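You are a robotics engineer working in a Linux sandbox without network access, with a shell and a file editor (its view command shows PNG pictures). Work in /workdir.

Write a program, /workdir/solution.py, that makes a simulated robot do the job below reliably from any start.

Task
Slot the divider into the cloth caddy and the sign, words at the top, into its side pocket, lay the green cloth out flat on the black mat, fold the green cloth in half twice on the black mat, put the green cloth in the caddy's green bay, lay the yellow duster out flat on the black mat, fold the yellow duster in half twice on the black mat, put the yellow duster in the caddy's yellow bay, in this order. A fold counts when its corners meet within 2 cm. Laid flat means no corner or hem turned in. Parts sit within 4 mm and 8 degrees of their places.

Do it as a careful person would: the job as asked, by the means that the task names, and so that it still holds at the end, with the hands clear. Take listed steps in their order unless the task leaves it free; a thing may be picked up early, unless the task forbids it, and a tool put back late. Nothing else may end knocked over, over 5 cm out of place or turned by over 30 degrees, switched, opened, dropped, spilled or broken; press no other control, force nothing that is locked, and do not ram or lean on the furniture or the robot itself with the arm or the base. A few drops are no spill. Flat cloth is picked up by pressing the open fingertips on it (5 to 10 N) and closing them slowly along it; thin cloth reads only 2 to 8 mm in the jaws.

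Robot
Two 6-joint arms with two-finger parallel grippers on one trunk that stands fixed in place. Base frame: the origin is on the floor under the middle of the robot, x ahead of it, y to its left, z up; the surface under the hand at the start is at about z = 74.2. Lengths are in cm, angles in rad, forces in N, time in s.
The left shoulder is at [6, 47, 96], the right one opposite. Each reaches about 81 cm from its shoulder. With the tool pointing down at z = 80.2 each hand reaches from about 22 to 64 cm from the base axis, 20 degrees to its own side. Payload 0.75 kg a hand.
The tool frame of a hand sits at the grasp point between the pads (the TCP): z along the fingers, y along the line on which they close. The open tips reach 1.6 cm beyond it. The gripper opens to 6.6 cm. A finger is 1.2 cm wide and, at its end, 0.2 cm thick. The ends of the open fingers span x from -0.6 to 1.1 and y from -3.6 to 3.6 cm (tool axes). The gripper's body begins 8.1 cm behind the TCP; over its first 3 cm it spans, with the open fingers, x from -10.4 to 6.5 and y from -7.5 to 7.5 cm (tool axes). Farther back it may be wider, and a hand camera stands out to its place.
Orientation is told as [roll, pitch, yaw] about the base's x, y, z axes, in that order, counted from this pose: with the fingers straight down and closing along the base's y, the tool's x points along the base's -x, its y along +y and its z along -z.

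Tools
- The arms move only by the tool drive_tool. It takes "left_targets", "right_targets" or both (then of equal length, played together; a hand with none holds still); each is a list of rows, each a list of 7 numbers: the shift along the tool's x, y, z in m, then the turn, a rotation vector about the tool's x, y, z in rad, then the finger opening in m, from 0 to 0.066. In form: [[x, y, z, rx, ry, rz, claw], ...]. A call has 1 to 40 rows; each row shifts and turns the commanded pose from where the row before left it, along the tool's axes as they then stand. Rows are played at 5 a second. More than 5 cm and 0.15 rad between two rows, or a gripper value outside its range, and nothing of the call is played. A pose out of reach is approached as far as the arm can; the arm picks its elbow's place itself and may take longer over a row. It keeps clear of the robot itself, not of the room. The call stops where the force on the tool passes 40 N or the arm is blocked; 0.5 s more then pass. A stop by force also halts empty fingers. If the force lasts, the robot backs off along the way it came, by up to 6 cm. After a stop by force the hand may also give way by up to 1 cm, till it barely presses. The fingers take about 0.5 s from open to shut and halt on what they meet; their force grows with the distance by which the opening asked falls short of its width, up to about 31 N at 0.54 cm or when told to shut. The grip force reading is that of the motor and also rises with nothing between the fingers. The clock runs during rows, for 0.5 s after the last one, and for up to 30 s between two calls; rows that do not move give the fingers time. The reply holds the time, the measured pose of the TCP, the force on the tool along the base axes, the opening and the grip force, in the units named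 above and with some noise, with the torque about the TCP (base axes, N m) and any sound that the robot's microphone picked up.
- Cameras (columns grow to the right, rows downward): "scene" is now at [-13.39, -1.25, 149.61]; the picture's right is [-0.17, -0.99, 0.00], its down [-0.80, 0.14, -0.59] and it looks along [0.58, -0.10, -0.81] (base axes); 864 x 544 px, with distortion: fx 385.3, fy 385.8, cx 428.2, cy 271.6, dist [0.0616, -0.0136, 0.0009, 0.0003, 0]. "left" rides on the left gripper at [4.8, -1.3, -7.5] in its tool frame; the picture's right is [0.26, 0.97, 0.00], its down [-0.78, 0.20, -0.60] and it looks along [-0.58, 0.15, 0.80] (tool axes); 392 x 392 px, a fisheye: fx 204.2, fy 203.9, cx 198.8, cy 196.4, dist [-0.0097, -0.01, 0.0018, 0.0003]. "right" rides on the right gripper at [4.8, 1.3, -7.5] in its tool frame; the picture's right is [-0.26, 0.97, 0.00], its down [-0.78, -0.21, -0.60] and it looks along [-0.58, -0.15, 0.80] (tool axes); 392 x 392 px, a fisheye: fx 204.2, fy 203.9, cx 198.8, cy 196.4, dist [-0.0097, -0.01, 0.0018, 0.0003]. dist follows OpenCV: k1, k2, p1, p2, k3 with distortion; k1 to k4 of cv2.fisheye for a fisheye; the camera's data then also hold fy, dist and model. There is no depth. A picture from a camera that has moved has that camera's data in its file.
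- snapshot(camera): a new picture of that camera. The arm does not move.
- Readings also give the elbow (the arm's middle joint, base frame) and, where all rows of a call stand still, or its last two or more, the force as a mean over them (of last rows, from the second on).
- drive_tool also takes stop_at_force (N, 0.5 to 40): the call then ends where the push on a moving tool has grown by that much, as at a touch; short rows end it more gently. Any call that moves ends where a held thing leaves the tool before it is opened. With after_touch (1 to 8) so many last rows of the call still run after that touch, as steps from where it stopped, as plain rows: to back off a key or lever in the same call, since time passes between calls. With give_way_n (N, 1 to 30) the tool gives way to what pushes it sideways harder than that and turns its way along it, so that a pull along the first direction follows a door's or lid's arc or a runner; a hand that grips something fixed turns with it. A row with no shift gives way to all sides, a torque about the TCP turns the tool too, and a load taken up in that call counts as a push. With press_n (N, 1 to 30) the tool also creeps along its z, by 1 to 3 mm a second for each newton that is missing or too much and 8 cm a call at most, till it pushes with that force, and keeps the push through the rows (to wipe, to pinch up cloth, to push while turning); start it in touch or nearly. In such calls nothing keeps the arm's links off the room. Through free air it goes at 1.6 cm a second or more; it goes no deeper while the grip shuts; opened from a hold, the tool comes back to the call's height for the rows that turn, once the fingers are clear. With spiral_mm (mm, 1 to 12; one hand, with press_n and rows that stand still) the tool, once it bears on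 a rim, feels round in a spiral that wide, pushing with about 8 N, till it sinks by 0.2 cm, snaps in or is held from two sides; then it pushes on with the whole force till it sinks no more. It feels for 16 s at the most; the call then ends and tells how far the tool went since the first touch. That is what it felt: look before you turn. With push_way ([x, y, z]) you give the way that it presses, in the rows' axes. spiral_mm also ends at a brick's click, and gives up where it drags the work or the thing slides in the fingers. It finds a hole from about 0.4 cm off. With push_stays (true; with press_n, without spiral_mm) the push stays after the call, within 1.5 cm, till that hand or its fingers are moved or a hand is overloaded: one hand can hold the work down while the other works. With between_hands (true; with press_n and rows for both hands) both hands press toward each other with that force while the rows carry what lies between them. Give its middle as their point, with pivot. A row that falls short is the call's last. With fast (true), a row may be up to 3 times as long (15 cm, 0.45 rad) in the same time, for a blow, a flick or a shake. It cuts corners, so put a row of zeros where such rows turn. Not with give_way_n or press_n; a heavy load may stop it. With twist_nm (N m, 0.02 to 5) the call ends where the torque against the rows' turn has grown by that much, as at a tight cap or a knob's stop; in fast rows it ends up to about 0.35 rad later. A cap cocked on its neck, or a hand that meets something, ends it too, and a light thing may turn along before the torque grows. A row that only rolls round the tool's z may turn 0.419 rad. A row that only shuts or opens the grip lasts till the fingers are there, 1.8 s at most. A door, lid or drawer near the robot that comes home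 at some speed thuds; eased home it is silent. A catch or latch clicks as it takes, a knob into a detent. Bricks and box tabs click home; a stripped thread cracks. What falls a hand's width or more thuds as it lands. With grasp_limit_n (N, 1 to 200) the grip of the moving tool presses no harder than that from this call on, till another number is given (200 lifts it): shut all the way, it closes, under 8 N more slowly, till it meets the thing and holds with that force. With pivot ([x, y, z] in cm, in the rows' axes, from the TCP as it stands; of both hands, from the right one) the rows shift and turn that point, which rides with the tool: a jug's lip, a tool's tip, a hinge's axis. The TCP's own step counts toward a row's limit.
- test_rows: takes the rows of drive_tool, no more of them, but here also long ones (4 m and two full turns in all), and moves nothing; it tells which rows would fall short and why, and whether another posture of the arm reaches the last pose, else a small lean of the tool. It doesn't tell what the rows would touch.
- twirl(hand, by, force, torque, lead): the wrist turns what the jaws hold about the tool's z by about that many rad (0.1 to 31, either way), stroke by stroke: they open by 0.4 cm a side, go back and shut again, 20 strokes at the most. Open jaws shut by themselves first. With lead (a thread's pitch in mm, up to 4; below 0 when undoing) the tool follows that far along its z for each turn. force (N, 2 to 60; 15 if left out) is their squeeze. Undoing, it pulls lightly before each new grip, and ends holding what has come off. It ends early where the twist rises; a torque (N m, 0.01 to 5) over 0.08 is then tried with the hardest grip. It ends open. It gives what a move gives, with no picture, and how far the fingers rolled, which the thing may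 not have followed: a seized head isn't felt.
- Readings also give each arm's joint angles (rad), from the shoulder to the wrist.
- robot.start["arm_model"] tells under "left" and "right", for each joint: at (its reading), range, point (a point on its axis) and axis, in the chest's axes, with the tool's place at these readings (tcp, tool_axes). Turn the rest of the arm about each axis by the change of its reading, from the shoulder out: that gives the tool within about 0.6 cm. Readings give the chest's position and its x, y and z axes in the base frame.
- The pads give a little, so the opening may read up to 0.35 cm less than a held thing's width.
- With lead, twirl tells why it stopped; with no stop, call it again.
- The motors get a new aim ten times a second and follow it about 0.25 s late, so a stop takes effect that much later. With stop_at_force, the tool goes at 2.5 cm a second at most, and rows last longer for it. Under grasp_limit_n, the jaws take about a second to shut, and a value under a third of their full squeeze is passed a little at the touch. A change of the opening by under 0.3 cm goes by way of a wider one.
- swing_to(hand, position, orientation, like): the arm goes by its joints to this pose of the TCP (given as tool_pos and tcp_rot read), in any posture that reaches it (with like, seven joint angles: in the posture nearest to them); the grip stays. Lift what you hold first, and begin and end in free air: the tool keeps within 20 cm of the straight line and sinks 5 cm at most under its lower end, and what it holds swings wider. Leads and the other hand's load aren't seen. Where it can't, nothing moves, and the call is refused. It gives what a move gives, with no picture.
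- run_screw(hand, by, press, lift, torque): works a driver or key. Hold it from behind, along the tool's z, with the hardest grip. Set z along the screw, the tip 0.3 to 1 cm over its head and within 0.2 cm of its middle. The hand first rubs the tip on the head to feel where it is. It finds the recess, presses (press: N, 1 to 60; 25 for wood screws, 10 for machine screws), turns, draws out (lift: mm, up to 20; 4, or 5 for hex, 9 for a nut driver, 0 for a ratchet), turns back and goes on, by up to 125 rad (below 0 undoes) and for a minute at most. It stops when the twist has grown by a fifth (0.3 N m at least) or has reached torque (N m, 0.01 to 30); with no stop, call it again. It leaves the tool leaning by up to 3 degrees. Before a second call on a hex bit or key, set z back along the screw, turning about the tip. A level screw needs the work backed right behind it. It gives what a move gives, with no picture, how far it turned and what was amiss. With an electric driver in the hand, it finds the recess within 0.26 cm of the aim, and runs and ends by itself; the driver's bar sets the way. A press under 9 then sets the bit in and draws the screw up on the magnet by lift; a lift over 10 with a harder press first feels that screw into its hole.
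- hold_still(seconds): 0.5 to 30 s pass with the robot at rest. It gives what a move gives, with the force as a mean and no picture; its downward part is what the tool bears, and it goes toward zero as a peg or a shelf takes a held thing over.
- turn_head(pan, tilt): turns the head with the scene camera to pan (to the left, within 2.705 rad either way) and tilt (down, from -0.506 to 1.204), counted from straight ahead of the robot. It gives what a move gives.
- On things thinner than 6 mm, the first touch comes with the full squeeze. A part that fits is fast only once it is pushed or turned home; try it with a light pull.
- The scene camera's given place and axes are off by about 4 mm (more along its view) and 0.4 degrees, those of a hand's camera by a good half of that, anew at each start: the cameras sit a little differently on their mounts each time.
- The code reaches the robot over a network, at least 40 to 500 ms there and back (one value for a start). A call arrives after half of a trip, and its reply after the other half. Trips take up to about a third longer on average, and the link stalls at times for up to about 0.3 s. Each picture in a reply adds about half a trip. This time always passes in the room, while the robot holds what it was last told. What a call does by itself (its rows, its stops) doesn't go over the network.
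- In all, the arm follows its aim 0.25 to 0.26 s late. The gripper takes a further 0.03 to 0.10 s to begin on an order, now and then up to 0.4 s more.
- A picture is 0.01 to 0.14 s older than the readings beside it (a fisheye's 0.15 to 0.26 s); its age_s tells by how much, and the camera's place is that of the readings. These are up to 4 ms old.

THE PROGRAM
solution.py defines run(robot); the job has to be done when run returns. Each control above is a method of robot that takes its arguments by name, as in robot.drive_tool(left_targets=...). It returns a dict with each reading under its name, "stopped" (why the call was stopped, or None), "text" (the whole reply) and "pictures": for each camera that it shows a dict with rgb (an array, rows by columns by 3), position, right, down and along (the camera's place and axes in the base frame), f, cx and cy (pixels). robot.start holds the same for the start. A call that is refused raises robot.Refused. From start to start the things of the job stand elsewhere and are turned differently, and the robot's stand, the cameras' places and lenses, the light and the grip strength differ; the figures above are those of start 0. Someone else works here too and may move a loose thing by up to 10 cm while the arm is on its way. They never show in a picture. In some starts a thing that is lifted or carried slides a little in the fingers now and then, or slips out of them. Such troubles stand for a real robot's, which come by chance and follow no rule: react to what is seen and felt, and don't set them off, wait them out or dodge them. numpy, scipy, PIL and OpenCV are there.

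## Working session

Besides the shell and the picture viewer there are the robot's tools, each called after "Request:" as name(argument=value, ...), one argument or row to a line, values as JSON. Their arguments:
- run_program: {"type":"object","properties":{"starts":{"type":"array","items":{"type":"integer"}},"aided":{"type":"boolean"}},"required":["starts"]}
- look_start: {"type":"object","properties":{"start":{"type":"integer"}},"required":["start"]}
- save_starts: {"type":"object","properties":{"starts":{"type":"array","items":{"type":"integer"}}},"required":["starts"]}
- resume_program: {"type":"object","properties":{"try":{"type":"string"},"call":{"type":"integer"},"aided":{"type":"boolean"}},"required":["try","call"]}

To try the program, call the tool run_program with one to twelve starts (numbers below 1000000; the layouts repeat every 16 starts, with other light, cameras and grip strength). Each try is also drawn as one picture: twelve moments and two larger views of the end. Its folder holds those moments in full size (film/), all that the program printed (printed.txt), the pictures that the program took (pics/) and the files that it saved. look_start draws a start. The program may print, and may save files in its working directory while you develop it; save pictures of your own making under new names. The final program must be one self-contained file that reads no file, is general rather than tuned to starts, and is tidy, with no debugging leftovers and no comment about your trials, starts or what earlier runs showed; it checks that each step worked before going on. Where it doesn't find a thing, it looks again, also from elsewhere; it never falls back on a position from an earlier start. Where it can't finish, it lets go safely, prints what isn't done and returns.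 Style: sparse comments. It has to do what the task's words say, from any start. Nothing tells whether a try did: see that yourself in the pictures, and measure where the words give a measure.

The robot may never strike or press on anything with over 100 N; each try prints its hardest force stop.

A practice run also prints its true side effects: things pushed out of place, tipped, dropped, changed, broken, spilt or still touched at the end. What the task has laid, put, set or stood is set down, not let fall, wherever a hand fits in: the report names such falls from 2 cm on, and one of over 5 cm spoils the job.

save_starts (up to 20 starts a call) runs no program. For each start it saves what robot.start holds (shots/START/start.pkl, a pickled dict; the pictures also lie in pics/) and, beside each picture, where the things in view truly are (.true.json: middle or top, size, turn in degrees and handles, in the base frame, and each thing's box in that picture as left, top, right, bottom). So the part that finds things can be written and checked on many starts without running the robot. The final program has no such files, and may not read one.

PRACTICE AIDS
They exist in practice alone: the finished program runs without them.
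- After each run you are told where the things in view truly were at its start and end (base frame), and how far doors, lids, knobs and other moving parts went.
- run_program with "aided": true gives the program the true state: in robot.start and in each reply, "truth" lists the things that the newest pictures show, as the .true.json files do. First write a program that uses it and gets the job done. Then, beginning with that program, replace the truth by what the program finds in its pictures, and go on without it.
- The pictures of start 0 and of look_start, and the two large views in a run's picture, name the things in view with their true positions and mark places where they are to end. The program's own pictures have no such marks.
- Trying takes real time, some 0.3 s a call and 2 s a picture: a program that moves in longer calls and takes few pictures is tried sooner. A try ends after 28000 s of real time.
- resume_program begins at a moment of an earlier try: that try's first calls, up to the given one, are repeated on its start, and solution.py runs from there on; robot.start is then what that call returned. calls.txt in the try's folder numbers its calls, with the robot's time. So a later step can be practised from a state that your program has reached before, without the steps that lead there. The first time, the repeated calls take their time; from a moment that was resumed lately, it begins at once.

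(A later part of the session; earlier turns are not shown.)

```bash
cd /workdir && cat src/h_spread.py
```

```text
class Spreader:
    """Opens a cloth out: what trails when it is drawn over the mat is always one of its corners or hems."""

    def __init__(self, hands, colour, side, thickness):
        self.hands, self.world, self.rig = hands, hands.world, hands.rig
        self.colour, self.side, self.thickness = colour, side, thickness
        mat = self.world.mat.pos
        self.near = mat[0] - MAT_SIZE[0] / 2 + 2.0
        self.middle = mat[1] + np.clip(-mat[1], -1.5, 1.5)
        self.rng = np.random.default_rng(0)
        self.doubtful, self.share, self.stale, self.smoothed, self.crosswise = [], 0.0, 0, 0, False

    def square(self, outline):
        """The corners of the spread cloth, anticlockwise from the near right one, and by how much each falls short."""
        box = cv2.boxPoints(cv2.minAreaRect(outline.points.astype(np.float32)))
        box = np.array(sorted(box, key=lambda p: angle_of(p - outline.centre)), float)
        sides = np.linalg.norm(box - np.roll(box, 1, 0), axis=1)
        short = -outline.inside(box)
        P('   square', round(outline.area / self.side ** 2, 3), sides[:2], short, self.world.on_mat(outline))
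        spread = outline.area > 0.92 * self.side ** 2 and np.abs(sides - self.side).max() < 1.8 and short.max() < 3
        return (box, short) if spread and self.world.on_mat(outline, 0.5) else (None, None)

    @staticmethod
    def bulge(outline, a, b):
        return np.abs((outline.between(a, b) - a.xy) @ left_of(unit(b.xy - a.xy))).max()

    def hems(self, outline):
        """Pairs of corners that seem to be the ends of one hem, the likeliest first."""
        found = []
        for a, b in product(outline.corners, repeat=2):
            length = norm(a.xy - b.xy) / self.side
            if 0.72 < length < 1.07 and len(outline.between(a, b)) * outline.plan.step < 1.25 * length * self.side:
                nearness = left_of(unit(b.xy - a.xy))[0]
                score = a.quality + b.quality + 0.2 * abs(nearness) - 3 * max(0.97 - length, 0) - 0.15 * self.bulge(outline, a, b)
                score -= 0.5 * sum(norm(c.xy - xy) < 6 for c in (a, b) for xy in self.doubtful)
                if score > 0.3 and (nearness > -0.5 or not self.hands.held):
                    found.append((score + self.rng.uniform(0, 0.1), a, b))
        return sorted(found, key=lambda f: -f[0])

    def hem_pinches(self, outline):
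        hands, rig = self.hands, self.rig
        held, hands.held, pair = hands.held, {}, None
        for score, a, b in self.hems(outline)[:3]:
            P('   hem', round(score, 2), a.xy, b.xy)
            left, right = (a, b) if a.xy[1] > b.xy[1] else (b, a)
            pair = pair or hands.together(hands.edge_pinches(rig.left, outline, left, left is a),
                                          hands.edge_pinches(rig.right, outline, right, right is a))
        hands.held = held
        return pair

    def tip_pinch(self, arm, outline, depth, partner=None):
        """A pinch at the corner that lies farthest by the measure depth."""
        farthest = max((depth(c.xy) for c in outline.corners), default=0)
        found = []
        for corner in outline.corners:
            # seen from the head, raised folds look like corners on the far side
            hidden = max(-corner.inward @ unit(corner.xy), 0) * (outline.area < 0.4 * self.side ** 2 and partner is None)
            cost = 0.4 * (farthest - depth(corner.xy)) - corner.sharpness + hidden + self.rng.uniform(0, 0.2)
            # held exactly on its diagonal, a cloth hides one free corner under the other
            opposite = partner is not None and norm(corner.xy - partner) > self.side + 6.5
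            for ahead in (True, False) if cost < 2 else ():
                options = {"offsets": (5.0, 6.0, 4.0)} if opposite else {}
                for pinch in self.hands.edge_pinches(arm, outline, corner, ahead, **options)[:1]:
                    towards = 0 if partner is None else pinch.along @ unit(partner - pinch.point)
                    found.append((cost + 0.6 * pinch.cost - 0.5 * towards, pinch))
        return min(found, key=lambda f: f[0])[1] if found else None

    def take_one_layer(self, pinches, outline):
        """Where an edge pinch has caught several layers, a light one farther in takes only the top one."""
        hands, again = self.hands, []
        hands.take(pinches, outline, self.colour)
        for p in pinches:
            pose = p.pose.shifted(-2.2 * p.outer * unit(at(p.pose.axes[:, 1], 0.0)) + at(p.along, 0.0) * 1.5)
            if p.arm.width > 0.18 + 1.3 * self.thickness and p.arm.reaches(pose) and hands.room(p.arm, pose) > 0.8:
                again.append(Pinch(p.arm, pose, p.point, 0.0, p.along))
                again[-1].outer, again[-1].offset, again[-1].bite = p.outer, p.offset + 1.5, 5.7
        if again:
            hands.let_go(*(p.arm for p in again))
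            hands.take(again, outline, self.colour, 8.0 + 2 * (self.share > 0.8))

    def any_pinch(self, outline):
        """A pinch somewhere on the cloth, for when no corner can be had."""
        hands, plan = self.hands, outline.plan
        spots = plan.xy[outline.field > min(2.5, 0.6 * outline.field.max())]
        for spot in spots[self.rng.permutation(len(spots))[:25]]:
            for arm, yaw in product(self.rig.arms, (0.0, np.pi / 2)):
                pinches = hands.ridge_pinches(arm, at(spot, SURFACE + 0.9), heading(self.world.caddy.yaw + yaw), 0.0, 5.5)
                if pinches and spot[0] > self.world.edge + 3:
                    return pinches[0]
        raise Mishap("the cloth is out of reach")

    def trail(self, arm):
        """One hand lets the cloth hang free and draws it out along the table."""
        hands, here, x = self.hands, arm.goal, self.near + 7.5
        top = self.side * 1.41
        if arm is self.rig.left:
            first, way = max(self.world.mat.pos[1] - 12, -12), ((0, top), (14, top - 14), (28, 12), (38, 4), (44, 2))
        else:
            first, way = self.world.mat.pos[1] + 10, ((-6, top), (0, top - 10), (-8, 14), (-16, 4), (-19, 2))
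        tips = [np.array([x, first + y, SURFACE + z]) for y, z in way]
        tips = [at(here.tip + share * (tips[0] - here.tip), SURFACE + z) for share, z in ((0.1, 16), (0.5, top - 5))] + tips
        path = [arm.reaching(tips[0], here.facing)]
        path += [arm.reaching(tip, -arm.side * max(abs(arm.bearing(tip)), 0.9), 0.15) for tip in tips[1:]]
        hands.carry({arm: path[:3]}, 20, rest=4)
        hands.carry({arm: path[3:]}, 20)
        self.crosswise = False
        if arm is self.rig.right:
            hands.let_go(arm)

    def spread(self):
        """Both hands let the cloth hang free, pull it taut and draw it onto the mat."""
        hands, arms = self.hands, self.rig.arms
        span = norm(arms[0].goal.tip - arms[1].goal.tip) - 0.3
        hang = np.array([self.near + 6, self.middle, SURFACE + self.side + 3])
        facings = hands.hang(hang, span)
        while span < 1.41 * self.side - 2:
            span += 2.0
            hands.both([hands.pair(hang, span, facings)], 8, rest=1)
            P('   span', round(span, 1), round(hands.span(), 1))
            if span - hands.span() > 0.8:
                break
        span = hands.span() - 0.6
        is_hem = abs(span + sum(p.offset for p in hands.held.values()) - self.side) < 3
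        length = np.interp(span, [self.side - 2, 1.41 * self.side - 5], [self.side - 1.5, 0.75 * self.side])
        # a pinched hem stays turned in unless it leads the way
        leading = np.array([hands.held[arm].outer * arm.goal.axes[0, 1] for arm in arms])
        towards = is_hem and (leading < 0).all()
        if towards:
            end = self.near + 1.5
            way = [(end + x, SURFACE + z, cant) for x, z, cant in (
                (length + 4, length + 2, -1), (length - 1, length - 2, -1), (0.6 * length, 0.58 * length, -1),
                (0.3 * length, 0.22 * length, -0.6), (3, 2.5, 0), (0, 1.2, 0))]
        else:
            end = self.near + length + 0.8
            way = [(x, z, cant * (x < end - 5)) for x, z, cant in hands.over_edge(length, end, 1.2)]
        middle = self.middle - is_hem * (hands.held[arms[0]].offset - hands.held[arms[1]].offset) / 2
        while middle < self.middle + 8 and hands.room(arms[1], hands.pair(at([end, middle], SURFACE), span, facings)[1].opened(4.5)) < 1.0:
            middle += 0.5
        pairs = [hands.pair(np.array([x, middle, z]), span, facings, cant=0.3 * cant) for x, z, cant in way]
        P('   spread', round(span, 1), 'hem', is_hem, 'leading', leading, 'middle', middle)
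        hands.both(pairs[:1], 15, rest=3)
        hands.both(pairs[1:], [20] * (len(pairs) - 2) + [10])
        self.doubtful = [arm.goal.tip[:2] for arm, lead in zip(arms, leading) if (lead < 0) != towards]
        self.crosswise = not is_hem
        if is_hem:
            hands.let_go(*arms)

    def strokes(self, arm, corner, centre):
        """Ways of stroking out over a corner, the best first."""
        for skew in (0.0, 0.3, -0.3, 0.55, -0.55):
            outward = heading(angle_of(corner - centre) + skew)
            start = corner + 1.9 * unit(centre - corner) - 3.0 * outward
            found = []
            for p in self.hands.ridge_pinches(arm, at(start, SURFACE), left_of(outward), 0.0, 0.6, cant=-X.scant):
                end, p.along = p.pose.shifted(at(2.8 * outward, 0.0), 6.2), outward
                if self.hands.room(arm, end) > 0.5 and arm.reaches(end):
                    found.append(p)
            if found:
                break
        return found

    def smooth(self, outline, corners, short):
        for pair in ((3, 0), (2, 1)):
            options = [self.strokes(arm, corners[k], corners.mean(0)) for arm, k in zip(self.rig.arms, pair) if short[k] > X.short]
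            pinches = len(options) > 1 and self.hands.together(*options) or [found[0] for found in options if found][:1]
            P('   smooth', [len(found) for found in options], len(pinches))
            if pinches:
                self.hands.stroke(pinches, outline, self.colour)

    def open_further(self, outline):
        hands, rig, held = self.hands, self.rig, list(self.hands.held)
        self.share = share = outline.area / self.side ** 2
        self.smoothed = 0
        self.stale = 0 if share > 0.8 else self.stale
        pinches = self.hem_pinches(outline) if share > 0.48 and len(held) != 1 and self.stale < 2 else None
        if pinches:
            self.stale += 1
            hands.let_go(*held)
            self.take_one_layer(pinches, outline)
            return self.spread()
        if held:
            keeper = min(held[::-1], key=lambda arm: hands.held[arm].offset > 3.5 or not hands.held[arm].outer)
            hold = keeper.goal.tip[:2]
            hands.let_go(*(arm for arm in held if arm is not keeper))
            pinch = self.tip_pinch(rig.other(keeper), outline, (lambda xy: -xy[0]) if self.crosswise else lambda xy: norm(xy - hold), hold)
            if pinch is None or norm(pinch.point - hold) < 14 or len(hands.missed) > 1:
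                return hands.let_go(keeper)
            self.take_one_layer([pinch], outline) if self.crosswise else hands.take([pinch], outline, self.colour)
            return self.spread()
        self.stale = 0
        pinch = len(hands.missed) < 3 and self.tip_pinch(rig.left, outline, lambda xy: 0.0)
        if pinch and share > 0.4:
            self.take_one_layer([pinch], outline)
        else:
            pinch = pinch or self.any_pinch(outline)
            hands.take([pinch], outline, self.colour)
        return self.trail(pinch.arm)

    def carry_on(self):
        """After a mishap: a corner that is still held is kept for the next step."""
        hands = self.hands
        try:
            hands.lift_free()
            if len(hands.held) == 1:
                arm, = hands.held
                if arm.goal.tip[2] > SURFACE + 5:
                    hands.stand_by()
                    return self.trail(arm)
                if self.share < 0.6:
                    return
        except Mishap:
            pass
        hands.recover()

    def work_on(self, outline):
        """Takes the next step towards a flat cloth; gives its corners once it is."""
        corners, short = (None, None) if self.hands.held else self.square(outline)
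        if corners is not None:
            measure(TOP[0], 'flat%d' % self.smoothed, outline); P('M   short', short)
            if short.max() > X.short and self.smoothed < X.smooth:
                self.smoothed += 1
                return self.smooth(outline, corners, short)
            if short.max() < X.accept:
                return corners
        self.open_further(outline)
        return None
```

```bash
cd /workdir && cat src/i_fold.py; cat dev/dbg.py; cat dev/p_x.py; cat dev/p_k.py; cat dev/lint.py
```

```text
class Folder:
    """Folds by pinching along the middle: the halves hang together and are drawn down onto the mat."""

    def __init__(self, spreader):
        self.spreader, self.hands, self.world, self.rig = spreader, spreader.hands, spreader.world, spreader.rig
        self.colour, self.side, self.thickness = spreader.colour, spreader.side, spreader.thickness

    @staticmethod
    def box(outline, side):
        """The outline's four corners, anticlockwise, beginning with the two that lie towards side."""
        points = cv2.boxPoints(cv2.minAreaRect(outline.points.astype(np.float32)))
        points = sorted(points, key=lambda p: wrap(angle_of(p - outline.centre) - angle_of(side) - np.pi / 2))
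        corners = [outline.corner_near(p, 2.0) for p in points]
        return np.array([p if c is None else c.xy for p, c in zip(points, corners)])

    def release(self, arms, under=-UP, opening=2.4):
        """Opens the hands without moving the finger under the spine, and draws them back along the fingers."""
        paths = {}
        for arm in arms:
            here = arm.goal
            way = here.axes[:, 1] * -np.sign(here.axes[:, 1] @ under)
            opened = here.shifted(at(way, abs(way[2])) * opening / 2, opening)
            paths[arm] = [opened, opened.shifted(-3 * here.axes[:, 2]), opened.shifted(-4 * here.axes[:, 2] + 3 * UP, opening + 1.5)]
        self.hands.held.clear()
        self.hands.insist(paths, 8, grip_speed=4, grasp_limit_n=200)

    def middle_pinches(self, corners, inset=2.2):
        near_right, far_right, far_left, near_left = corners
        # the half that ends on top comes out longer, and the other one is to show under it
        share = 0.5 - (0.3 + 0.7 * self.thickness) / self.side
        left, right = near_left + share * (far_left - near_left), near_right + share * (far_right - near_right)
        along = unit(left - right)
        return self.hands.together(*(self.hands.ridge_pinches(arm, at(end - arm.side * inset * along, SURFACE), -arm.side * along, 16, X.open1)
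                                     for arm, end in zip(self.rig.arms, (left, right))))

    def fold_once(self, outline, pinches):
        hands, spreader, length = self.hands, self.spreader, self.side / 2 - 1.5
        span = norm(pinches[0].pose.tip - pinches[1].pose.tip) - 0.3
        hands.take(pinches, outline, self.colour, X.force1, exact=True)
        DBG_note(self, 'nip1')
        facings = hands.hang(np.array([spreader.near + 6, spreader.middle, SURFACE + length + 3]), span)
        middle = max(self.world.mat.pos[1] - 3.9, -4.0)
        way = hands.over_edge(length, spreader.near + length - 0.4 - 0.17 * middle, 1.3)
        pairs = [hands.pair(np.array([x, middle, z]), span, facings, cant=0.45 * cant) for x, z, cant in way]
        hands.both(pairs[:1], 12, rest=3)
        hands.both(pairs[1:], 10, rest=1)
        DBG_note(self, 'laid1')
        self.release(self.rig.arms)

    def cross_pinches(self, outline):
        """Two ridges across the halved cloth, so close together that the left hand leans over the right one's camera."""
        hands, corners = self.hands, self.box(outline, heading(0.0))
        hem, along = corners[2:].mean(0), unit(left_of(corners[3] - corners[2]))
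        along *= np.sign(along[0])
        depth = np.median(outline.between_rims(hem, along), 0)
        # the half that ends on top comes out longer, most of all at the hem
        for inset, short in ((0, 0), (-0.4, 0), (0, -0.4), (-0.4, -0.4), (0.4, -0.5), (-0.8, 0.4), (-0.8, -0.5), (-0.9, 1.0), (0.9, -0.7)):
            near, far = (at(hem + x * along - (X.bias * self.thickness + aside) * left_of(along), SURFACE + self.thickness)
                         for x, aside in ((depth[0] + X.inset + inset, X.aside), (depth[1] - X.far - short, 0.0)))
            pair = hands.together(hands.ridge_pinches(self.rig.left, near, along, 16, X.opening, (0.45, 0.55, 0.63), [0]),
                                  hands.ridge_pinches(self.rig.right, far, along, 16, X.opening, (0.15, 0.07, 0.0, -0.08, -0.16, -0.24), [0]), 2.5)
            if pair:
                P('M   cross', inset, short, depth)
                return pair
        raise Mishap("the cloth is out of reach")

    def fold_again(self, outline):
        hands, arms, length = self.hands, self.rig.arms, self.side / 2 - 1.5
        near, far = pinches = self.cross_pinches(outline)
        P('M   leans', [round(float(np.arcsin(p.pose.axes[0, 2])), 2) for p in pinches], *[np.round(p.pose.tip[:2], 1) for p in pinches])
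        hands.hover({near.arm: near.pose.shifted(at(-2.9 * near.along, HOVER)), far.arm: far.pose.raised(HOVER)})
        hands.reach_for(pinches, outline, self.colour, True)
        DBG_rec(self, 'touch2')
        stopped = hands.nip(pinches, 6 + 53 * self.thickness)
        DBG_rec(self, 'nip2')
        hands.held.update({p.arm: p for p in pinches})
        hands.check(stopped)
        start = level((near.pose.tip + far.pose.tip) / 2, near.pose.tip[2], angle_of(near.along))
        # any pull between the hands would draw the inner layer out of the fingers
        slack = max(norm(near.pose.tip - far.pose.tip) - hands.span(), 0) + X.slk
        holds = {p.arm: (start.inverse() @ p.pose).shifted([p.arm.side * slack / 2, 0, 0]) for p in pinches}

        def carried(frames):
            return {arm: [(frame @ hold).opened(0.0) for frame in frames] for arm, hold in holds.items()}

        nearest = self.spreader.near + length + 0.5
        ends = np.arange(np.clip(self.world.bay(self.colour).pos[0] + 5, nearest, nearest + X.out), nearest - 1, -1.5)
        for end, cant, y in product(ends, (0.55, 0.45, 0.35, 0.25, 0.12), np.maximum((-4, -6, -2, 0), self.world.mat.pos[1] - 5.5)):
            frames = [Pose([x, y, z], turn([0, share * (cant if x > 35 else 0.45), 0]) @ turn(-UP * np.pi / 2))
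                      for x, z, share in hands.over_edge(length, end, 1.3 + 2 * self.thickness)]
            if all(arm.reaches(*path[-2:], slack=0.3) and hands.room(arm, path[-1]) > 1 for arm, path in carried(frames).items()):
                break
        P('M   bar', end, cant, y)
        lifted = start.shifted([-2, -1, length + 3 - self.thickness])
        turning = [level(lifted.pos + share ** 2 * (frames[0].pos - lifted.pos), lifted.pos[2], start.yaw - share * (np.pi / 2 + start.yaw))
                   for share in (0.2, 0.4, 0.6, 0.8)]
        hands.carry(carried([start.raised(2.5), lifted]), 10, rest=1, grasp_limit_n=X.sq)
        self.rig.settle(*arms, within=0.4, angle=0.04, rounds=1)
        DBG_rec(self, 'lift2')
        hands.carry(carried([*turning, frames[0]]), 12, rest=3)
        DBG_rec(self, 'hang2'); DBG_shot(self, near.arm, 'hang2')
        hands.carry(carried(frames[1:]), 10, rest=1)
        DBG_rec(self, 'laid2')
        self.release(arms)

    def take_vertex(self, outline, arm):
        """Where the two folds meet, one fingertip holds the cloth down while the other gathers all its layers."""
        hands, corners = self.hands, cv2.boxPoints(cv2.minAreaRect(outline.points.astype(np.float32)))
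        vertex = max(corners, key=lambda p: p @ self.outward)
        inward = unit(corners.mean(0) - vertex)
        rim, opening, cant = outline.rim(vertex, inward), X.vbite + 1.1, X.scoop * self.thickness
        if rim is None:
            raise Mishap("the folds do not meet")
        tip = at(rim + inward * (X.vbite - opening / 2 * np.cos(cant)), SURFACE + opening / 2 * np.sin(cant))
        _, pose = next(hands.fitting(arm, tip, angle_of(-left_of(inward)), opening, cant), (0, None))
        if pose is None:
            raise Mishap("the cloth is out of reach")
        pinch = Pinch(arm, pose, rim, 12)
        hands.reach_for([pinch], outline, self.colour, False)
        DBG_shot(self, arm, 're1')
        stopped = hands.nip([pinch], X.scforce, {arm: at(-inward * np.cos(cant), np.sin(cant)) / 2})
        DBG_shot(self, arm, 're2'); DBG_rec(self, 'nip3')
        hands.grasped([pinch], stopped)
        P('M   vertex', arm.width, round(norm(rim - vertex), 1))
        return inward

    def relay(self, outline, comb):
        hands, arm, height = self.hands, self.rig.right, 1.3 + 2 * self.thickness
        inward, length = self.take_vertex(outline, arm), 19.8 - X.vbite
        here, my = arm.goal, self.world.mat.pos[1]
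        up = arm.reaching(at(here.tip[:2] + 0.7 * length * inward, SURFACE + length + 4), here.facing, 0.1, 0.0, 0.0)
        if comb:
            self.outward = heading(0.0)
            path = [arm.reaching(np.array([x, max(my - 8, -9), z]), np.pi / 2, 0.1, 0.5 * cant - 0.2 * (x > 45), 0.0)
                    for x, z, cant in hands.over_edge(length, self.spreader.near + length - 1.5, height)]
        else:
            self.outward = heading(-np.pi / 4)
            frame = level((46, my - 9), SURFACE, np.pi / 4)
            path = [arm.reaching(frame @ [0, y, z], frame.yaw, 0.1, cant, 0.0) for y, z, cant in (
                (length + 4, length + 3, 0.0), (length - 1, length - 2, 0.3), (0.6 * length, 0.58 * length, 0.5), (0.3 * length, 0.25 * length, 0.5), (0, height, X.ecant))]
        hands.carry({arm: [up, path[0]]}, 10, rest=5)
        DBG_note(self, 'hang3')
        hands.carry({arm: path[1:]}, 9, rest=1)
        DBG_note(self, 'laid3')
        self.release([arm], under=at(self.outward, 0.0))

    def stow(self, outline):
        """Draws the cloth over a corner of its bay's rim and down into the bay."""
        hands, arm, height = self.hands, self.rig.right, 1.3 + 2 * self.thickness
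        inward, length = self.take_vertex(outline, arm), 19.8 - X.vbite
        here, bay = arm.goal, self.world.bay(self.colour) @ level((0, 0), 0.0, np.pi / 4)
        end, top = X.vend + X.vbite, X.top or length + 4
        path = [arm.reaching(at(here.tip[:2] + 0.03 * top ** 2 * inward, SURFACE + top), here.facing, 0.1, 0.0, 0.0)]
        path += [arm.reaching(bay @ [0, y, z], bay.yaw, 0.15, cant, 0.0) for y, z, cant in (
            (18, top, 0.2), (11, X.tow, X.tcant), (end + 0.55 * length, 0.7 * X.tow, X.tcant), (end + 0.2 * length, 5, 0.6 * X.tcant), (end, height, 0.08))]
        P('M   stow', 'room', [round(hands.room(arm, p), 1) for p in path], path[-1].axes[:, 2])
        hands.carry({arm: path[:2]}, 10, rest=3)
        DBG_note(self, 'hang3')
        hands.carry({arm: path[2:]}, 8, rest=1)
        DBG_note(self, 'laid3')
        self.release([arm], under=-bay.axes[:, 1])

    def neat(self, outline, folds):
        """Whether the outline is that of the cloth so often folded, with its corners together."""
        short, long = sorted(cv2.minAreaRect(outline.points.astype(np.float32))[1])
        half = self.side / 2
        P('   neat', folds, round(short, 2), round(long, 2), round(outline.area / short / long, 3))
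        if folds == 1:
            return half - 1 < short < half + X.f1 and abs(long - self.side) < 1.5 and outline.area > 0.88 * short * long
        return half - 1 < short and long < half + X.f2 and outline.area > 0.85 * short * long

    def from_above(self, xy, z):
        """The cloth around xy as the right hand sees it, or None."""
        hands, arm = self.hands, self.rig.right
        turns = (hand_axes(arm.bearing(xy), lean) for lean in np.arange(-0.15, 0.8, 0.1))
        poses = [Pose(at(xy, z) - axes @ [2.3, 1.3, 20.5], axes, OPEN) for axes in turns]
        hands.hover({arm: next(filter(arm.reaches, poses), poses[-1])})
        view, plan = self.world.close_up(arm, learn=False), Plan(xy - 19, xy + 19, 0.25)
        found = blobs(morph(hands.seen(view, self.colour, plan, z) > 0.45, cv2.MORPH_CLOSE, 1), 700)
        outline = Outline(plan, ndi.binary_fill_holes(found[0]), z) if found else None
        DBG_above(self, view, plan, z, outline)
        return outline

    def stowed(self):
        bay = self.world.bay(self.colour)
        outline = self.from_above(bay.pos[:2], bay.pos[2] + 3 * self.thickness)
        measure(self, 'stow', outline)
        return outline is not None and self.neat(outline, 2) and np.abs(bay.inverse() @ at(outline.points, 0.0))[:, :2].max() < BAY_SIZE / 2 + 0.6

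    def work(self):
        """Lays the cloth out, folds it twice and stows it; each step is checked, and a poor one is made again."""
        hands, spreader, folds, retries = self.hands, self.spreader, 0, 0
        for _ in range(X.looks):
            try:
                outline = hands.look(self.colour, 0.15 + folds * self.thickness)
                if ROBOT[0].time > X.until: raise Trouble('time')
                if folds:
                    measure(self, 'f%d' % folds, outline)
                if folds == 2 and not self.neat(outline, 2):
                    folds, retries = 1, retries + 1
                if folds and (retries > 2 or not self.neat(outline, folds) or not self.world.on_mat(outline, 0.5 + 3 * (folds == 2))):
                    P('M   AGAIN')
                    folds = retries = 0
                if folds == 0:
                    corners = spreader.work_on(outline)
                    pinches = corners is not None and self.middle_pinches(corners)
                    if pinches:
                        folds, spreader.smoothed = 1, 0
                        self.fold_once(outline, pinches)
                    elif corners is not None:
                        spreader.open_further(outline)
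                elif folds == 1:
                    folds, self.outward = 2, heading(-np.pi / 4)
                    self.fold_again(outline)
                else:
                    retries += 1
                    above = self.from_above(outline.centre, SURFACE + 3 * self.thickness) or outline
                    measure(self, 'f2h', above)
                    if X.ops:
                        op, retries = X.ops.pop(0), 0
                        P('M   OP', op)
                        self.relay(above, op)
                        continue
                    self.stow(above)
                    if self.stowed() or X.once:
                        return
                    folds = 0
            except Mishap as mishap:
                P('M   mishap', ROBOT[0].n, str(mishap)[:60])
                hands.recover() if folds else spreader.carry_on()
        raise Trouble("it is not folded and in its bay")


import pickle, time, os, json
np.set_printoptions(precision=2, suppress=True, linewidth=170, legacy='1.25')
def P(*a):
    with open('log.txt','a') as f: print(*a, file=f)
class _Counting:
    def __init__(self,robot): self._r=robot; self.n=0; self.truth={}; self.start=robot.start; self.Refused=robot.Refused; self.time=robot.start.get('time',0)
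    def __getattr__(self,name):
        f=getattr(self._r,name)
        def g(**k):
            self.n+=1
            r=f(**k)
            self.time=r.get('time',self.time)
            for t in r.get('truth') or []: self.truth[t['name']]=t
            return r
        return g
ROBOT=[None]; VERBOSE=False
def guarded(fn):
    def run(robot):
        import traceback
        ROBOT[0]=_Counting(robot)
        try: fn(ROBOT[0])
        except Exception: P(traceback.format_exc()); print('CRASH')
    return run
class _Pk(pickle.Pickler):
    def persistent_id(self,o):
        if isinstance(o,type) and globals().get(o.__name__) is o: return 'C'+o.__name__
        if o is ROBOT[0]: return 'R'
class _Un(pickle.Unpickler):
    def persistent_load(self,p): return ROBOT[0] if p=='R' else globals()[p[1:]]
def checkpoint(w,tag=''):
    n=ROBOT[0].n
    w.rig.reply={k:v for k,v in w.rig.reply.items() if k!='pictures'}
    with open(f'ck{n}.pkl','wb') as f: _Pk(f).dump((w,n,ROBOT[0].truth))
    if tag: P('CHECKPOINT',n,tag,'t',ROBOT[0].time)
def restore():
    run,n=open('/workdir/dev/resume.txt').read().split()
    w,n,ROBOT[0].truth=_Un(open(f'/workdir/runs/{run}/ck{n}.pkl','rb')).load()
    ROBOT[0].n=n
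    return w
def T(name):
    t=ROBOT[0].truth.get({GREEN:'green cloth',YELLOW:'yellow duster'}.get(name,name))
    return t
def corners(name):
    t=T(name); return None if t is None else np.array(t['own_corners'])
_cu=World.close_up
def close_up(self,arm,*a,**k):
    v=_cu(self,arm,*a,**k); VERBOSE and P('   close_up',ROBOT[0].n,arm.name,v.fitted,v.surprise[:3],np.degrees(v.surprise[3:])); return v
World.close_up=close_up
_k=[0]
def save(name,im):
    _k[0]+=1; cv2.imwrite(f'd{ROBOT[0].n:03d}_{_k[0]:02d}_{name}.png',np.ascontiguousarray(im[:,:,::-1]))
def dots(im,px,c=(255,0,255),r=1):
    for q in np.reshape(px,(-1,2)):
        if abs(q).max()<5000: cv2.circle(im,(int(round(q[0])),int(round(q[1]))),r,c,-1)
    return im
_play=Rig.play
def play(self,paths,*a,**k):
    r=_play(self,paths,*a,**k)
    x=[l for l in self.reply['text'].split('\n') if not l.startswith(('left_','right_','chest','head','time','stops so')) and 'joints allow' not in l and "row's line" not in l]
    if x: P('   !',ROBOT[0].n,self.reply['time'],x)
    return r
Rig.play=play
if 'Fitter' in globals():
    _ih=Fitter.in_hand
    def in_hand(self,arm,plate,held):
        h,v=_ih(self,arm,plate,held)
        if h is not None:
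            P('   in_hand',h.pos,held.twist_to(h)*[1,1,1,57,57,57],arm.width)
            pose=v.tool@h; save('held',dots(v.rgb.copy(),v.project(pose@plate.edges(pose,v.pos).points)))
        else: P('   LOST',arm.width)
        return h,v
    Fitter.in_hand=in_hand
WALL=time.time()
_ov=World.overview
def overview(self):
    self.last=_ov(self); return self.last
World.overview=overview
def my_corners(w,c):
    t=T(c); m=T('black mat')
    if t is None or m is None: return None
    return np.array(t['own_corners'])+at(w.mat.pos[:2]-np.array(m['top'])[:2],0.0)
def DBG_look(h,colour,o,tag='look'):
    w=h.world; v=w.last; t=T(colour)
    P('LOOK',ROBOT[0].n,'t',ROBOT[0].time,'wall',round(time.time()-WALL),'held',[a.name for a in h.held],'area',o and round(o.area/28**2,2),t and (t['lies_open'],t['own_corners']))
    if o is None: return
    P('    ',[(tuple(np.round(q.xy,1).tolist()),round(np.degrees(q.angle)),round(q.quality,2)) for q in o.corners])
    sub=Plan(o.centre-23,o.centre+23,46/320); im=sample(v.rgb,v.project(at(sub.xy,SURFACE))).copy()
    for q in o.corners: cv2.circle(im,tuple(int(x) for x in sub.cell(q.xy)[::-1]),int(3+6*q.quality),(255,0,0),1)
    c=my_corners(w,colour)
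    if c is not None: dots(im,sub.cell(c)[:,::-1],r=2)
    save(tag,im[::-1,::-1]); keep(v,c,colour,tag)
    w.last=None; checkpoint(TOP[0])
TOP=[None]
def keep(v,c,colour,tag):
    with open(f'h{ROBOT[0].n:03d}_{tag}.pkl','wb') as f: pickle.dump(({k:x for k,x in v.__dict__.items() if k!='tool'},c,colour),f)
def DBG_aim(view,point,o,shift):
    im=view.rgb.copy(); dots(im,view.project(at(o.points[::2]+shift,o.z)),r=0)
    dots(im,view.project(at(point+shift,SURFACE)),(255,0,0),3)
    save('aim',im[:320,36:356])
def DBG_shot(f,arm,tag):
    v=f.world.view(arm.name); save(tag,v.rgb[:320,36:356][::-1,::-1]); keep(v,my_corners(f.world,f.colour),f.colour,tag+arm.name)
def record(f,tag,**k):
    c=my_corners(f.world,f.colour)
    d=dict(tag=tag,n=ROBOT[0].n,t=ROBOT[0].time,colour='gy'[f.colour==YELLOW],c=None if c is None else np.round(c,2).tolist(),X={k:getattr(X,k) for k in VARY},tips=[np.round(a.pose.tip,2).tolist() for a in f.rig.arms],w=[a.width for a in f.rig.arms],**k)
    with open('rec.jsonl','a') as g: print(json.dumps(d),file=g)
def DBG_note(f,tag):
    w=f.world; v=w.overview(); c=my_corners(w,f.colour); w.last=None
    im=v.rgb.copy()
    if c is not None: dots(im,v.project(c))
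    save(tag,im[130:450,290:610]); record(f,tag)
def DBG_hand(sp,arm,tag):
    v=sp.world.close_up(arm,learn=False); keep(v,my_corners(sp.world,sp.colour),sp.colour,tag+arm.name)
    save(tag,v.rgb[:320,36:356][::-1,::-1])
START=int(re.findall(r'start(\d+)',os.getcwd()+'start0')[0])
def DBG_rec(f,tag):
    f.world.overview(); f.world.last=None; record(f,tag)
class X: vbite=3.6; vend=-10.0; top=0; ops=[]; open1=4.0; force1=11; aside=0.2; off=0; ridge=0; ropen=4.4; rflap=1.2; rforce=16; unforce=7; tcant=0.5; ecant=0.3; touch=0.52; force=24; opening=6.4; inset=2.0; far=2.0; slk=0.6; sq=200; farforce=24; out=0; scoop=0.9; scforce=5; tow=10; scant=0.08; until=9999; once=0; bite=3.2; twice=0; slack=0.4; bias=2.1; limit=0; rows=0; iron=11; short=1.3; smooth=1; accept=2.0; f1=2.2; f2=3.0; looks=14
Pose.push=0.0; VARY={}
def variant():
    q=open('/workdir/dev/queue.txt').read().split('\n'); open('/workdir/dev/queue.txt','w').write('\n'.join(q[1:]))
    open('/workdir/dev/resume.txt','w').write(' '.join(q[0].split()[:2]))
    for kv in q[0].split()[2:]: k,v=kv.split('='); setattr(X,k,eval(v))
    P('M VARIANT',q[0])
def measure(f,tag,o=None):
    c=my_corners(f.world,f.colour); t=T(f.colour)
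    if c is None: return
    box=None if o is None else np.round(sorted(cv2.minAreaRect(o.points.astype(np.float32))[1]),1)
    if tag[:4]=='flat': r='open %.2f sides %s z %s'%(t['lies_open'],np.round([norm(c[k]-c[k-1]) for k in range(4)],1),np.round(c[:,2]-74.2,1))
    elif tag=='f1':
        pairs=min((((0,1),(2,3)),((0,3),(1,2))),key=lambda p:sum(norm(c[a]-c[b]) for a,b in p))
        pairs=sorted([sorted([c[a],c[b]],key=lambda q:q[2]) for a,b in pairs],key=lambda p:-p[0][1])
        r='WORST %.1f '%max(norm(a-b) for a,b in pairs)+' '.join(str(np.round(b-a,1)) for a,b in pairs)
    else:
        d=c[np.argsort(c[:,2])]
        r='XY %.1f 3d %.1f '%(max(norm((a-b)[:2]) for a in c for b in c),max(norm(a-b) for a in c for b in c))+' '.join(str(np.round(q-d[0],1)) for q in d[1:])
    ref=f.world.mat.pos if tag!='stow' else f.world.bay(f.colour).pos
    P('M','gy'[f.colour==YELLOW],tag,ROBOT[0].n,'t%d'%ROBOT[0].time,r,'box',box,'at',np.round((c.mean(0)-ref)[:2],1))
    record(f,tag,box=None if box is None else box.tolist())
def DBG_above(f,v,plan,z,o):
    c=my_corners(f.world,f.colour); keep(v,c,f.colour,'above')
    sub=Plan(plan.low+6,plan.low+32,26/320); im=sample(v.rgb,v.project(at(sub.xy,z))).copy()
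    if o is not None: dots(im,sub.cell(o.points[::2])[:,::-1],(255,0,0),0)
    if c is not None: dots(im,sub.cell(v.on_plane(v.project(c),z))[:,::-1],r=2)
    save('above',im[::-1,::-1])
def DBG_plate(f,arm,tag,v=None,plate=None):
    v=v or f.world.view(arm.name); im=v.rgb.copy()
    if plate is not None: dots(im,v.project(plate.pose@plate.edges(plate.pose,v.pos).points))
    save(tag,im)
def cloth(h,colour):
    f=TOP[0]=Folder(Spreader(h,colour,28.0,0.3 if colour==GREEN else 0.15))
    f.work(); P('M DONE',ROBOT[0].time)
@guarded
def run(robot):
    rig=Rig(robot); w=World(rig); rig.park(); w.survey(); w.calibrate(); f=Fitter(w); f.place(f.divider); f.place(f.sign)
    h=Hands(w); cloth(h,GREEN); cloth(h,YELLOW)
VARY.update(vbite=0,top=0,tow=0,tcant=0,scforce=0)
@guarded
def run(robot):
    rig=Rig(robot); w=World(rig); rig.park(); w.survey(); w.calibrate(); f=Fitter(w); j=START-112
    for p in f.plates:
        try: f.place(p)
        except Exception as e: P('M FAILED',repr(e)); rig.park()
    P('M PLATES',ROBOT[0].time)
    h=Hands(w); X.until=1250; X.once=1; X.f2=5; X.looks=40
    for k in range(9):
        n=j+k//2*7
        X.ops=[[],[0,1],[1,0]][n%3]; X.top,X.tow=((0,13),(10,9))[n//3%2]; X.vbite=(3.2,4.2)[n//6%2]; X.tcant=0.4
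        P('M CYCLE',k,X.ops,{k:getattr(X,k) for k in VARY})
        cloth(h,(GREEN,YELLOW)[k%2])
import ast,sys,builtins
src=open(sys.argv[1]).read(); t=ast.parse(src)
names=set(dir(builtins)); attrs=set()
for n in ast.walk(t):
    if isinstance(n,(ast.FunctionDef,ast.ClassDef)): names.add(n.name); attrs.add(n.name)
    elif isinstance(n,ast.Name) and not isinstance(n.ctx,ast.Load): names.add(n.id); attrs.add(n.id)
    elif isinstance(n,ast.arg): names.add(n.arg)
    elif isinstance(n,ast.alias): names.add((n.asname or n.name).split('.')[0])
    elif isinstance(n,ast.ExceptHandler) and n.name: names.add(n.name)
    elif isinstance(n,ast.Attribute) and isinstance(n.ctx,ast.Store): attrs.add(n.attr)
bad={n.id for n in ast.walk(t) if isinstance(n,ast.Name) and n.id not in names}
own={'self','rig','hands','world','arm','outline','pinch','spreader','sp','X','corner','plate'}
bad|={n.value.id+'.'+n.attr for n in ast.walk(t) if isinstance(n,ast.Attribute) and isinstance(n.value,ast.Name) and n.value.id in own and n.attr not in attrs and n.attr not in('points','along','outward','inner','outer','weight','FIELDS','__dict__')}
if bad: print('UNDEFINED',bad); sys.exit(1)
```

```bash
cd /workdir && cat dev/x14.py; cat dev/mm.py; ls runs | tail -30; ls runs/089_start112 | head -80; ls runs/*/h*_above.pkl | wc -l
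```

```text
import json,glob,sys,numpy as np
np.set_printoptions(precision=1,suppress=True,linewidth=220,floatmode='fixed',sign=' ')
for col in 'gy':
  for run in sys.argv[1].split(','):
    A=[]
    for d in sorted(glob.glob(f'runs/{run}_start*')):
        try: R=[json.loads(l) for l in open(d+'/rec.jsonl')]
        except: continue
        for i,r in enumerate(R):
            if r['tag']!='touch2' or r['colour']!=col: continue
            S={}
            for q in R[i:]:
                if q['tag'] in S or (q['tag'] in('nip1','touch2') and S): break
                if q['c'] is not None: S[q['tag']]=q
            if 'f2' not in S: continue
            c=np.array(S['touch2']['c']); left=np.argsort(-c[:,1])[:2]; right=np.argsort(-c[:,1])[2:]
            L=left[np.argsort(c[left,2])]; Rr=right[np.argsort(c[right,2])]
            e1=max(np.linalg.norm((c[L[0]]-c[L[1]])[:2]),np.linalg.norm((c[Rr[0]]-c[Rr[1]])[:2]))
            f=np.array(S['f2']['c'])[[L[1],L[0],Rr[0],Rr[1]]]
            rel=(f-f.mean(0))[:,:2]
            sp=max(np.linalg.norm(a-b) for a in rel for b in rel); rad=np.linalg.norm(rel,axis=1).max()
            if e1<1.3: A.append(np.r_[rel.ravel(),sp,rad])
            if len(sys.argv)>2 and sys.argv[2]==col: print(d[-3:],r['n'],'e1 %.1f'%e1,rel.ravel(),'sp %.1f rad %.1f'%(sp,rad),f[:,2]-74.2,S['f2'].get('box'),S.get('f2h',{}).get('box'))
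    if A:
        A=np.array(A); print(col,run,len(A),'Lo Li Ri Ro',np.median(A,0),'sd',A.std(0))
import sys,glob,re,os,cv2,numpy as np
runs,pat,cols,scale=sys.argv[1].split(','),sys.argv[2],int(sys.argv[3]),float(sys.argv[4])
only=sys.argv[5].split(',') if len(sys.argv)>5 else None
fs=[f for r in runs for d in sorted(glob.glob(f'/workdir/runs/{r}_*')) if not only or d.split('start')[1] in only for f in sorted(glob.glob(d+'/d*.png'),key=lambda f:[int(x) for x in re.findall(r'\d+',os.path.basename(f))[:2]]) if re.search(pat,os.path.basename(f))]
S=int(320*scale); rows=-(-len(fs)//cols); out=np.zeros((max(rows,1)*S,cols*S,3),np.uint8)
for k,f in enumerate(fs):
    im=cv2.imread(f); s=S/max(im.shape[:2]); im=cv2.resize(im,None,fx=s,fy=s,interpolation=cv2.INTER_AREA if s<1 else cv2.INTER_CUBIC)[:S,:S].copy()
    cv2.putText(im,f.split('/')[3].split('start')[1]+' '+re.sub(r'_\d+_',' ',os.path.basename(f)[1:-4]),(2,12),0,0.42,(255,0,255),1)
    out[k//cols*S:k//cols*S+im.shape[0],k%cols*S:k%cols*S+im.shape[1]]=im
cv2.imwrite('/workdir/v/a.png',out); print(len(fs))
086_start94
086_start96
086_start97
086_start99
087_start86
088_start100
088_start101
088_start102
088_start103
088_start104
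088_start105
088_start106
088_start107
088_start108
088_start109
088_start110
088_start111
089_start112
089_start113
089_start114
089_start115
089_start116
089_start117
089_start118
089_start119
089_start120
089_start121
089_start122
089_start123
090_start116
calls.txt
ck100.pkl
ck115.pkl
ck133.pkl
ck153.pkl
ck176.pkl
ck190.pkl
ck204.pkl
ck219.pkl
ck233.pkl
ck247.pkl
ck267.pkl
ck282.pkl
ck296.pkl
ck309.pkl
ck324.pkl
ck338.pkl
ck352.pkl
ck366.pkl
ck376.pkl
ck393.pkl
ck408.pkl
ck422.pkl
ck437.pkl
ck452.pkl
ck465.pkl
ck480.pkl
ck493.pkl
ck506.pkl
ck520.pkl
ck534.pkl
ck548.pkl
ck89.pkl
d038_01_held.png
d041_02_held.png
d050_03_held.png
d053_04_held.png
d058_05_held.png
d073_06_held.png
d076_07_held.png
d083_08_held.png
d089_09_look.png
d091_10_aim.png
d100_11_look.png
d102_12_aim.png
d115_13_look.png
d119_14_aim.png
d133_15_look.png
d135_16_aim.png
d136_17_aim.png
d153_18_look.png
d155_19_aim.png
d156_20_aim.png
d169_21_nip1.png
d173_22_laid1.png
d176_23_look.png
d190_24_look.png
d204_25_look.png
d219_26_look.png
d233_27_look.png
d247_28_look.png
d267_29_look.png
d282_30_look.png
d296_31_look.png
d309_32_look.png
d324_33_look.png
d338_34_look.png
d352_35_look.png
d366_36_look.png
d376_37_look.png
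d393_38_look.png
d408_39_look.png
d422_40_look.png
d437_41_look.png
d452_42_look.png
d465_43_look.png
d480_44_look.png
d493_45_look.png
d506_46_look.png
d520_47_look.png
181
```

```bash
cd /workdir && python dev/x14.py 086,087,088,089 g 2>&1 | tail -70
```

```text
t86 185 e1 0.5 [ 0.7  0.7 -0.7 -1.1 -0.8 -0.4  0.8  0.8] sp 2.4 rad 1.3 [ 0.3  0.6  1.4  2.4] [14.7, 15.9] [14.9, 15.5]
t86 318 e1 0.5 [ 1.0  1.7 -0.6 -0.2 -0.8 -1.7  0.5  0.1] sp 3.8 rad 2.0 [ 0.3  0.8  1.4  2.2] [15.8, 16.0] [15.4, 15.8]
t86 467 e1 0.4 [ 1.2  1.2 -0.8 -0.4 -1.0 -0.8  0.6 -0.1] sp 3.0 rad 1.7 [ 0.6  1.0  1.5  1.8] [15.4, 16.0] [15.0, 15.6]
t88 195 e1 0.6 [ 1.5  1.7 -0.7 -0.4 -1.2 -1.2  0.3 -0.1] sp 4.0 rad 2.3 [ 0.8  0.3  0.9  1.5] [15.7, 16.6] [15.4, 15.9]
t88 336 e1 0.3 [ 0.8  0.7 -0.6 -0.4 -0.9 -0.8  0.6  0.5] sp 2.3 rad 1.2 [ 0.3  1.1  1.8  1.7] [14.4, 15.8] [14.7, 15.5]
t88 466 e1 0.4 [  0.4  12.5   0.4  12.5  -0.2 -12.7  -0.6 -12.2] sp 25.2 rad 12.7 [ 1.9  0.4  0.3  1.6] [14.6, 26.2] None
t88 579 e1 0.5 [ 0.5  0.8 -0.4 -0.1 -0.7 -1.0  0.6  0.3] sp 2.2 rad 1.2 [ 0.3  0.4  1.8  1.4] [14.8, 15.6] [14.7, 15.5]
t90 533 e1 1.1 [-0.4 -0.0 -0.1 -0.0 -0.6 -0.4  1.0  0.5] sp 1.8 rad 1.1 [ 0.8  0.3  1.8  2.0] [14.5, 15.5] [15.0, 15.1]
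t94 186 e1 0.3 [ 1.8  0.9 -0.7 -0.5 -1.3 -1.4  0.2  0.9] sp 3.9 rad 2.0 [ 0.8  0.3  0.9  2.3] [15.0, 16.1] [15.3, 16.1]
t94 340 e1 0.7 [ 1.5  0.9 -0.4 -0.4 -1.2 -1.1  0.3  0.6] sp 3.4 rad 1.7 [ 0.4  0.3  0.9  2.0] [14.5, 16.0] [14.7, 15.8]
t94 479 e1 1.4 [ 1.5  0.8 -0.6 -0.8 -0.7 -1.1 -0.1  0.9] sp 2.9 rad 1.7 [ 0.9  0.3  1.6  1.9] [14.8, 15.6] [15.0, 15.2]
t96 166 e1 0.4 [ 1.8  1.1 -0.3  0.1 -1.4 -1.6 -0.2  0.3] sp 4.3 rad 2.2 [ 0.9  0.6  0.6  1.9] [15.6, 16.6] [15.3, 16.0]
t96 320 e1 2.8 [ 1.0  1.1 -1.7 -0.2  0.5  0.2  0.2 -1.2] sp 3.0 rad 1.7 [ 0.3  0.9  1.4  2.3] [15.2, 16.8] [15.1, 16.1]
t96 474 e1 0.4 [ 1.0  0.8  0.1  0.0 -1.1 -1.1  0.0  0.3] sp 2.8 rad 1.6 [ 0.3  0.9  1.0  1.7] [14.8, 15.9] [14.8, 15.5]
g 086 12 Lo Li Ri Ro [ 1.0  0.9 -0.5 -0.3 -0.9 -1.1  0.4  0.3  3.2  1.7] sd [ 0.6  3.2  0.4  3.5  0.3  3.3  0.4  3.5  6.2  3.1]
100 202 e1 1.8 [-0.2 -0.4 -0.4  0.7 -0.6 -1.0  1.1  0.7] sp 2.4 rad 1.3 [ 0.3  0.5  1.5  2.1] [15.0, 15.4] [14.8, 15.0]
100 538 e1 1.2 [ 1.4  1.0 -0.5 -0.2 -0.6 -0.8 -0.2 -0.1] sp 2.8 rad 1.8 [ 0.9  0.3  1.1  1.7] [15.0, 15.4] [15.0, 15.0]
102 274 e1 0.9 [ 0.2 -0.6 -1.2 -1.1  0.1  0.3  0.9  1.4] sp 3.3 rad 1.7 [ 0.3  0.5  1.1  2.1] [15.5, 16.2] [15.2, 16.0]
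104 597 e1 2.3 [-1.3  0.8 -0.7 -1.4  0.3  1.1  1.6 -0.6] sp 3.2 rad 1.7 [ 0.3  0.3  0.9  2.4] [15.1, 16.3] [15.5, 15.8]
106 206 e1 1.9 [ 2.4  0.9  0.2  1.5 -0.8  0.3 -1.8 -2.6] sp 5.5 rad 3.2 [ 0.3  0.7  0.9  1.9] [15.6, 16.3] [15.9, 16.1]
106 363 e1 3.6 [ 0.1 -2.9  0.4  2.2  0.1 -0.7 -0.7  1.2] sp 5.1 rad 2.9 [ 0.2  0.4  2.1  1.6] [14.9, 15.8] [14.5, 15.7]
108 327 e1 2.5 [-0.2 -2.1 -0.9 -0.9 -0.3  1.4  1.4  1.8] sp 4.2 rad 2.2 [ 0.3  0.5  0.5  1.5] [15.8, 16.3] [15.1, 16.5]
110 215 e1 2.5 [ 0.2  0.0 -0.4  2.0  0.4  0.3 -0.2 -2.4] sp 4.4 rad 2.4 [ 0.3  0.7  1.4  2.8] [15.2, 16.7] [14.2, 16.7]
g 088 2 Lo Li Ri Ro [ 0.8  0.2 -0.9 -0.6 -0.3 -0.2  0.3  0.7  3.0  1.7] sd [ 0.6  0.8  0.3  0.5  0.4  0.5  0.6  0.7  0.2  0.1]
113 168 e1 0.8 [ 0.4  0.1 -1.7 -1.8  0.1  0.1  1.3  1.6] sp 4.5 rad 2.5 [ 0.5  0.7  1.0  1.2] [15.6, 17.1] [16.0, 16.3]
113 592 e1 0.6 [ 0.0  0.2 -1.2 -0.4 -0.1 -0.9  1.3  1.1] sp 2.9 rad 1.7 [ 0.5  0.7  1.4  2.7] [15.0, 15.5] [15.5, 15.6]
114 262 e1 1.2 [ 0.3 -1.0 -0.7 -0.9 -0.5  0.4  0.8  1.4] sp 2.7 rad 1.6 [ 0.3  0.5  1.4  2.0] [15.4, 15.4] [15.2, 15.9]
114 396 e1 0.4 [ 0.2  1.2 -0.8  0.4 -0.7 -2.2  1.3  0.8] sp 3.6 rad 2.4 [ 0.3  0.8  1.5  2.5] [15.6, 15.8] [15.5, 15.6]
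115 202 e1 0.4 [ 1.3  0.8 -0.6 -0.8 -0.9 -0.8  0.2  0.9] sp 2.7 rad 1.5 [ 0.5  0.4  1.2  1.9] [14.6, 15.9] [15.0, 15.9]
116 178 e1 0.7 [ 0.9  1.6 -0.7 -0.5 -0.8 -1.1  0.7  0.0] sp 3.2 rad 1.8 [ 0.3  0.9  1.6  1.9] [15.7, 16.0] [15.5, 15.6]
116 322 e1 0.6 [ 0.5  0.5 -0.7 -0.4 -1.3 -1.5  1.4  1.5] sp 4.0 rad 2.1 [ 0.5  1.0  1.4  1.4] [15.2, 16.1] [15.3, 16.1]
117 174 e1 0.5 [ 0.7 -0.0 -1.1 -1.3  0.2  0.5  0.4  0.9] sp 2.7 rad 1.8 [ 0.5  0.7  1.1  1.9] [14.9, 16.3] [15.4, 15.6]
118 160 e1 0.5 [ 0.7  0.5 -1.3 -1.0 -0.1 -0.6  0.7  1.1] sp 2.9 rad 1.6 [ 0.9  0.5  1.5  2.3] [14.9, 16.4] [15.1, 15.3]
118 443 e1 1.7 [-0.3 -1.1 -1.6 -1.3  0.2  0.2  1.8  2.2] sp 5.0 rad 2.9 [ 0.4  1.1  1.8  1.8] [16.6, 16.6] None
118 556 e1 0.8 [  1.0   9.8   1.6  10.7  -1.0 -10.3  -1.6 -10.2] sp 21.2 rad 10.8 [ 0.4  0.5  0.1  0.5] [15.3, 24.6] None
119 300 e1 0.6 [ 0.6 -0.5 -0.7 -1.4 -1.0 -0.7  1.1  2.5] sp 4.3 rad 2.8 [ 0.4  0.6  2.2  1.1] [15.8, 16.5] [15.8, 16.8]
120 308 e1 2.8 [ 1.7  7.4 -0.4  8.2 -0.3 -9.5 -1.0 -6.1] sp 17.7 rad 9.5 [ 2.7  0.3  0.3  1.0] [17.2, 19.4] None
120 443 e1 0.6 [ 0.2  1.3 -1.7 -1.2  0.2 -0.8  1.4  0.7] sp 3.6 rad 2.1 [ 0.3  1.4  1.7  1.8] [15.2, 16.9] [14.9, 16.4]
121 258 e1 0.9 [ 1.2  0.7 -0.3  0.0 -0.9 -0.9 -0.1  0.2] sp 2.6 rad 1.4 [ 0.3  0.5  1.2  2.4] [14.6, 15.4] [14.7, 15.5]
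121 528 e1 0.8 [ 1.3  0.8 -0.9 -1.4 -0.4 -0.1  0.1  0.6] sp 3.1 rad 1.6 [ 0.4  0.3  1.2  2.0] [14.7, 16.0] [14.8, 15.6]
122 209 e1 0.8 [ 0.7  0.6 -1.9 -1.2  0.0 -0.4  1.1  1.1] sp 3.8 rad 2.2 [ 0.7  0.3  1.4  1.3] [15.0, 17.2] [15.1, 16.4]
122 587 e1 0.4 [ 1.1  0.8 -0.6 -0.5 -1.0 -1.2  0.6  0.8] sp 2.9 rad 1.6 [ 0.3  0.9  1.7  2.2] [14.7, 15.9] [14.9, 15.7]
g 089 16 Lo Li Ri Ro [ 0.7  0.6 -0.8 -0.9 -0.6 -0.8  0.8  0.9  3.2  1.8] sd [ 0.4  2.3  0.8  2.8  0.5  2.4  0.8  2.8  4.4  2.2]
y 086 8 Lo Li Ri Ro [ 0.6  0.8 -0.2  0.4 -0.6 -0.6  0.1 -0.7  2.5  1.6] sd [  0.9   5.0   1.1   5.3   0.9   5.2   1.0   5.1  10.3   5.1]
y 088 1 Lo Li Ri Ro [ 0.6  0.3  0.5  0.0 -1.5 -0.6  0.2  0.2  2.3  1.6] sd [ 0.0  0.0  0.0  0.0  0.0  0.0  0.0  0.0  0.0  0.0]
y 089 4 Lo Li Ri Ro [ 0.8  0.7 -1.4 -0.9  0.4 -0.1  0.4  0.2  3.3  1.9] sd [ 0.6  0.6  0.8  0.1  0.7  0.6  0.6  0.4  0.5  0.4]
```

```bash
cd /workdir && python dev/mm.py 086 'above' 7 0.8
```

```text
54
```

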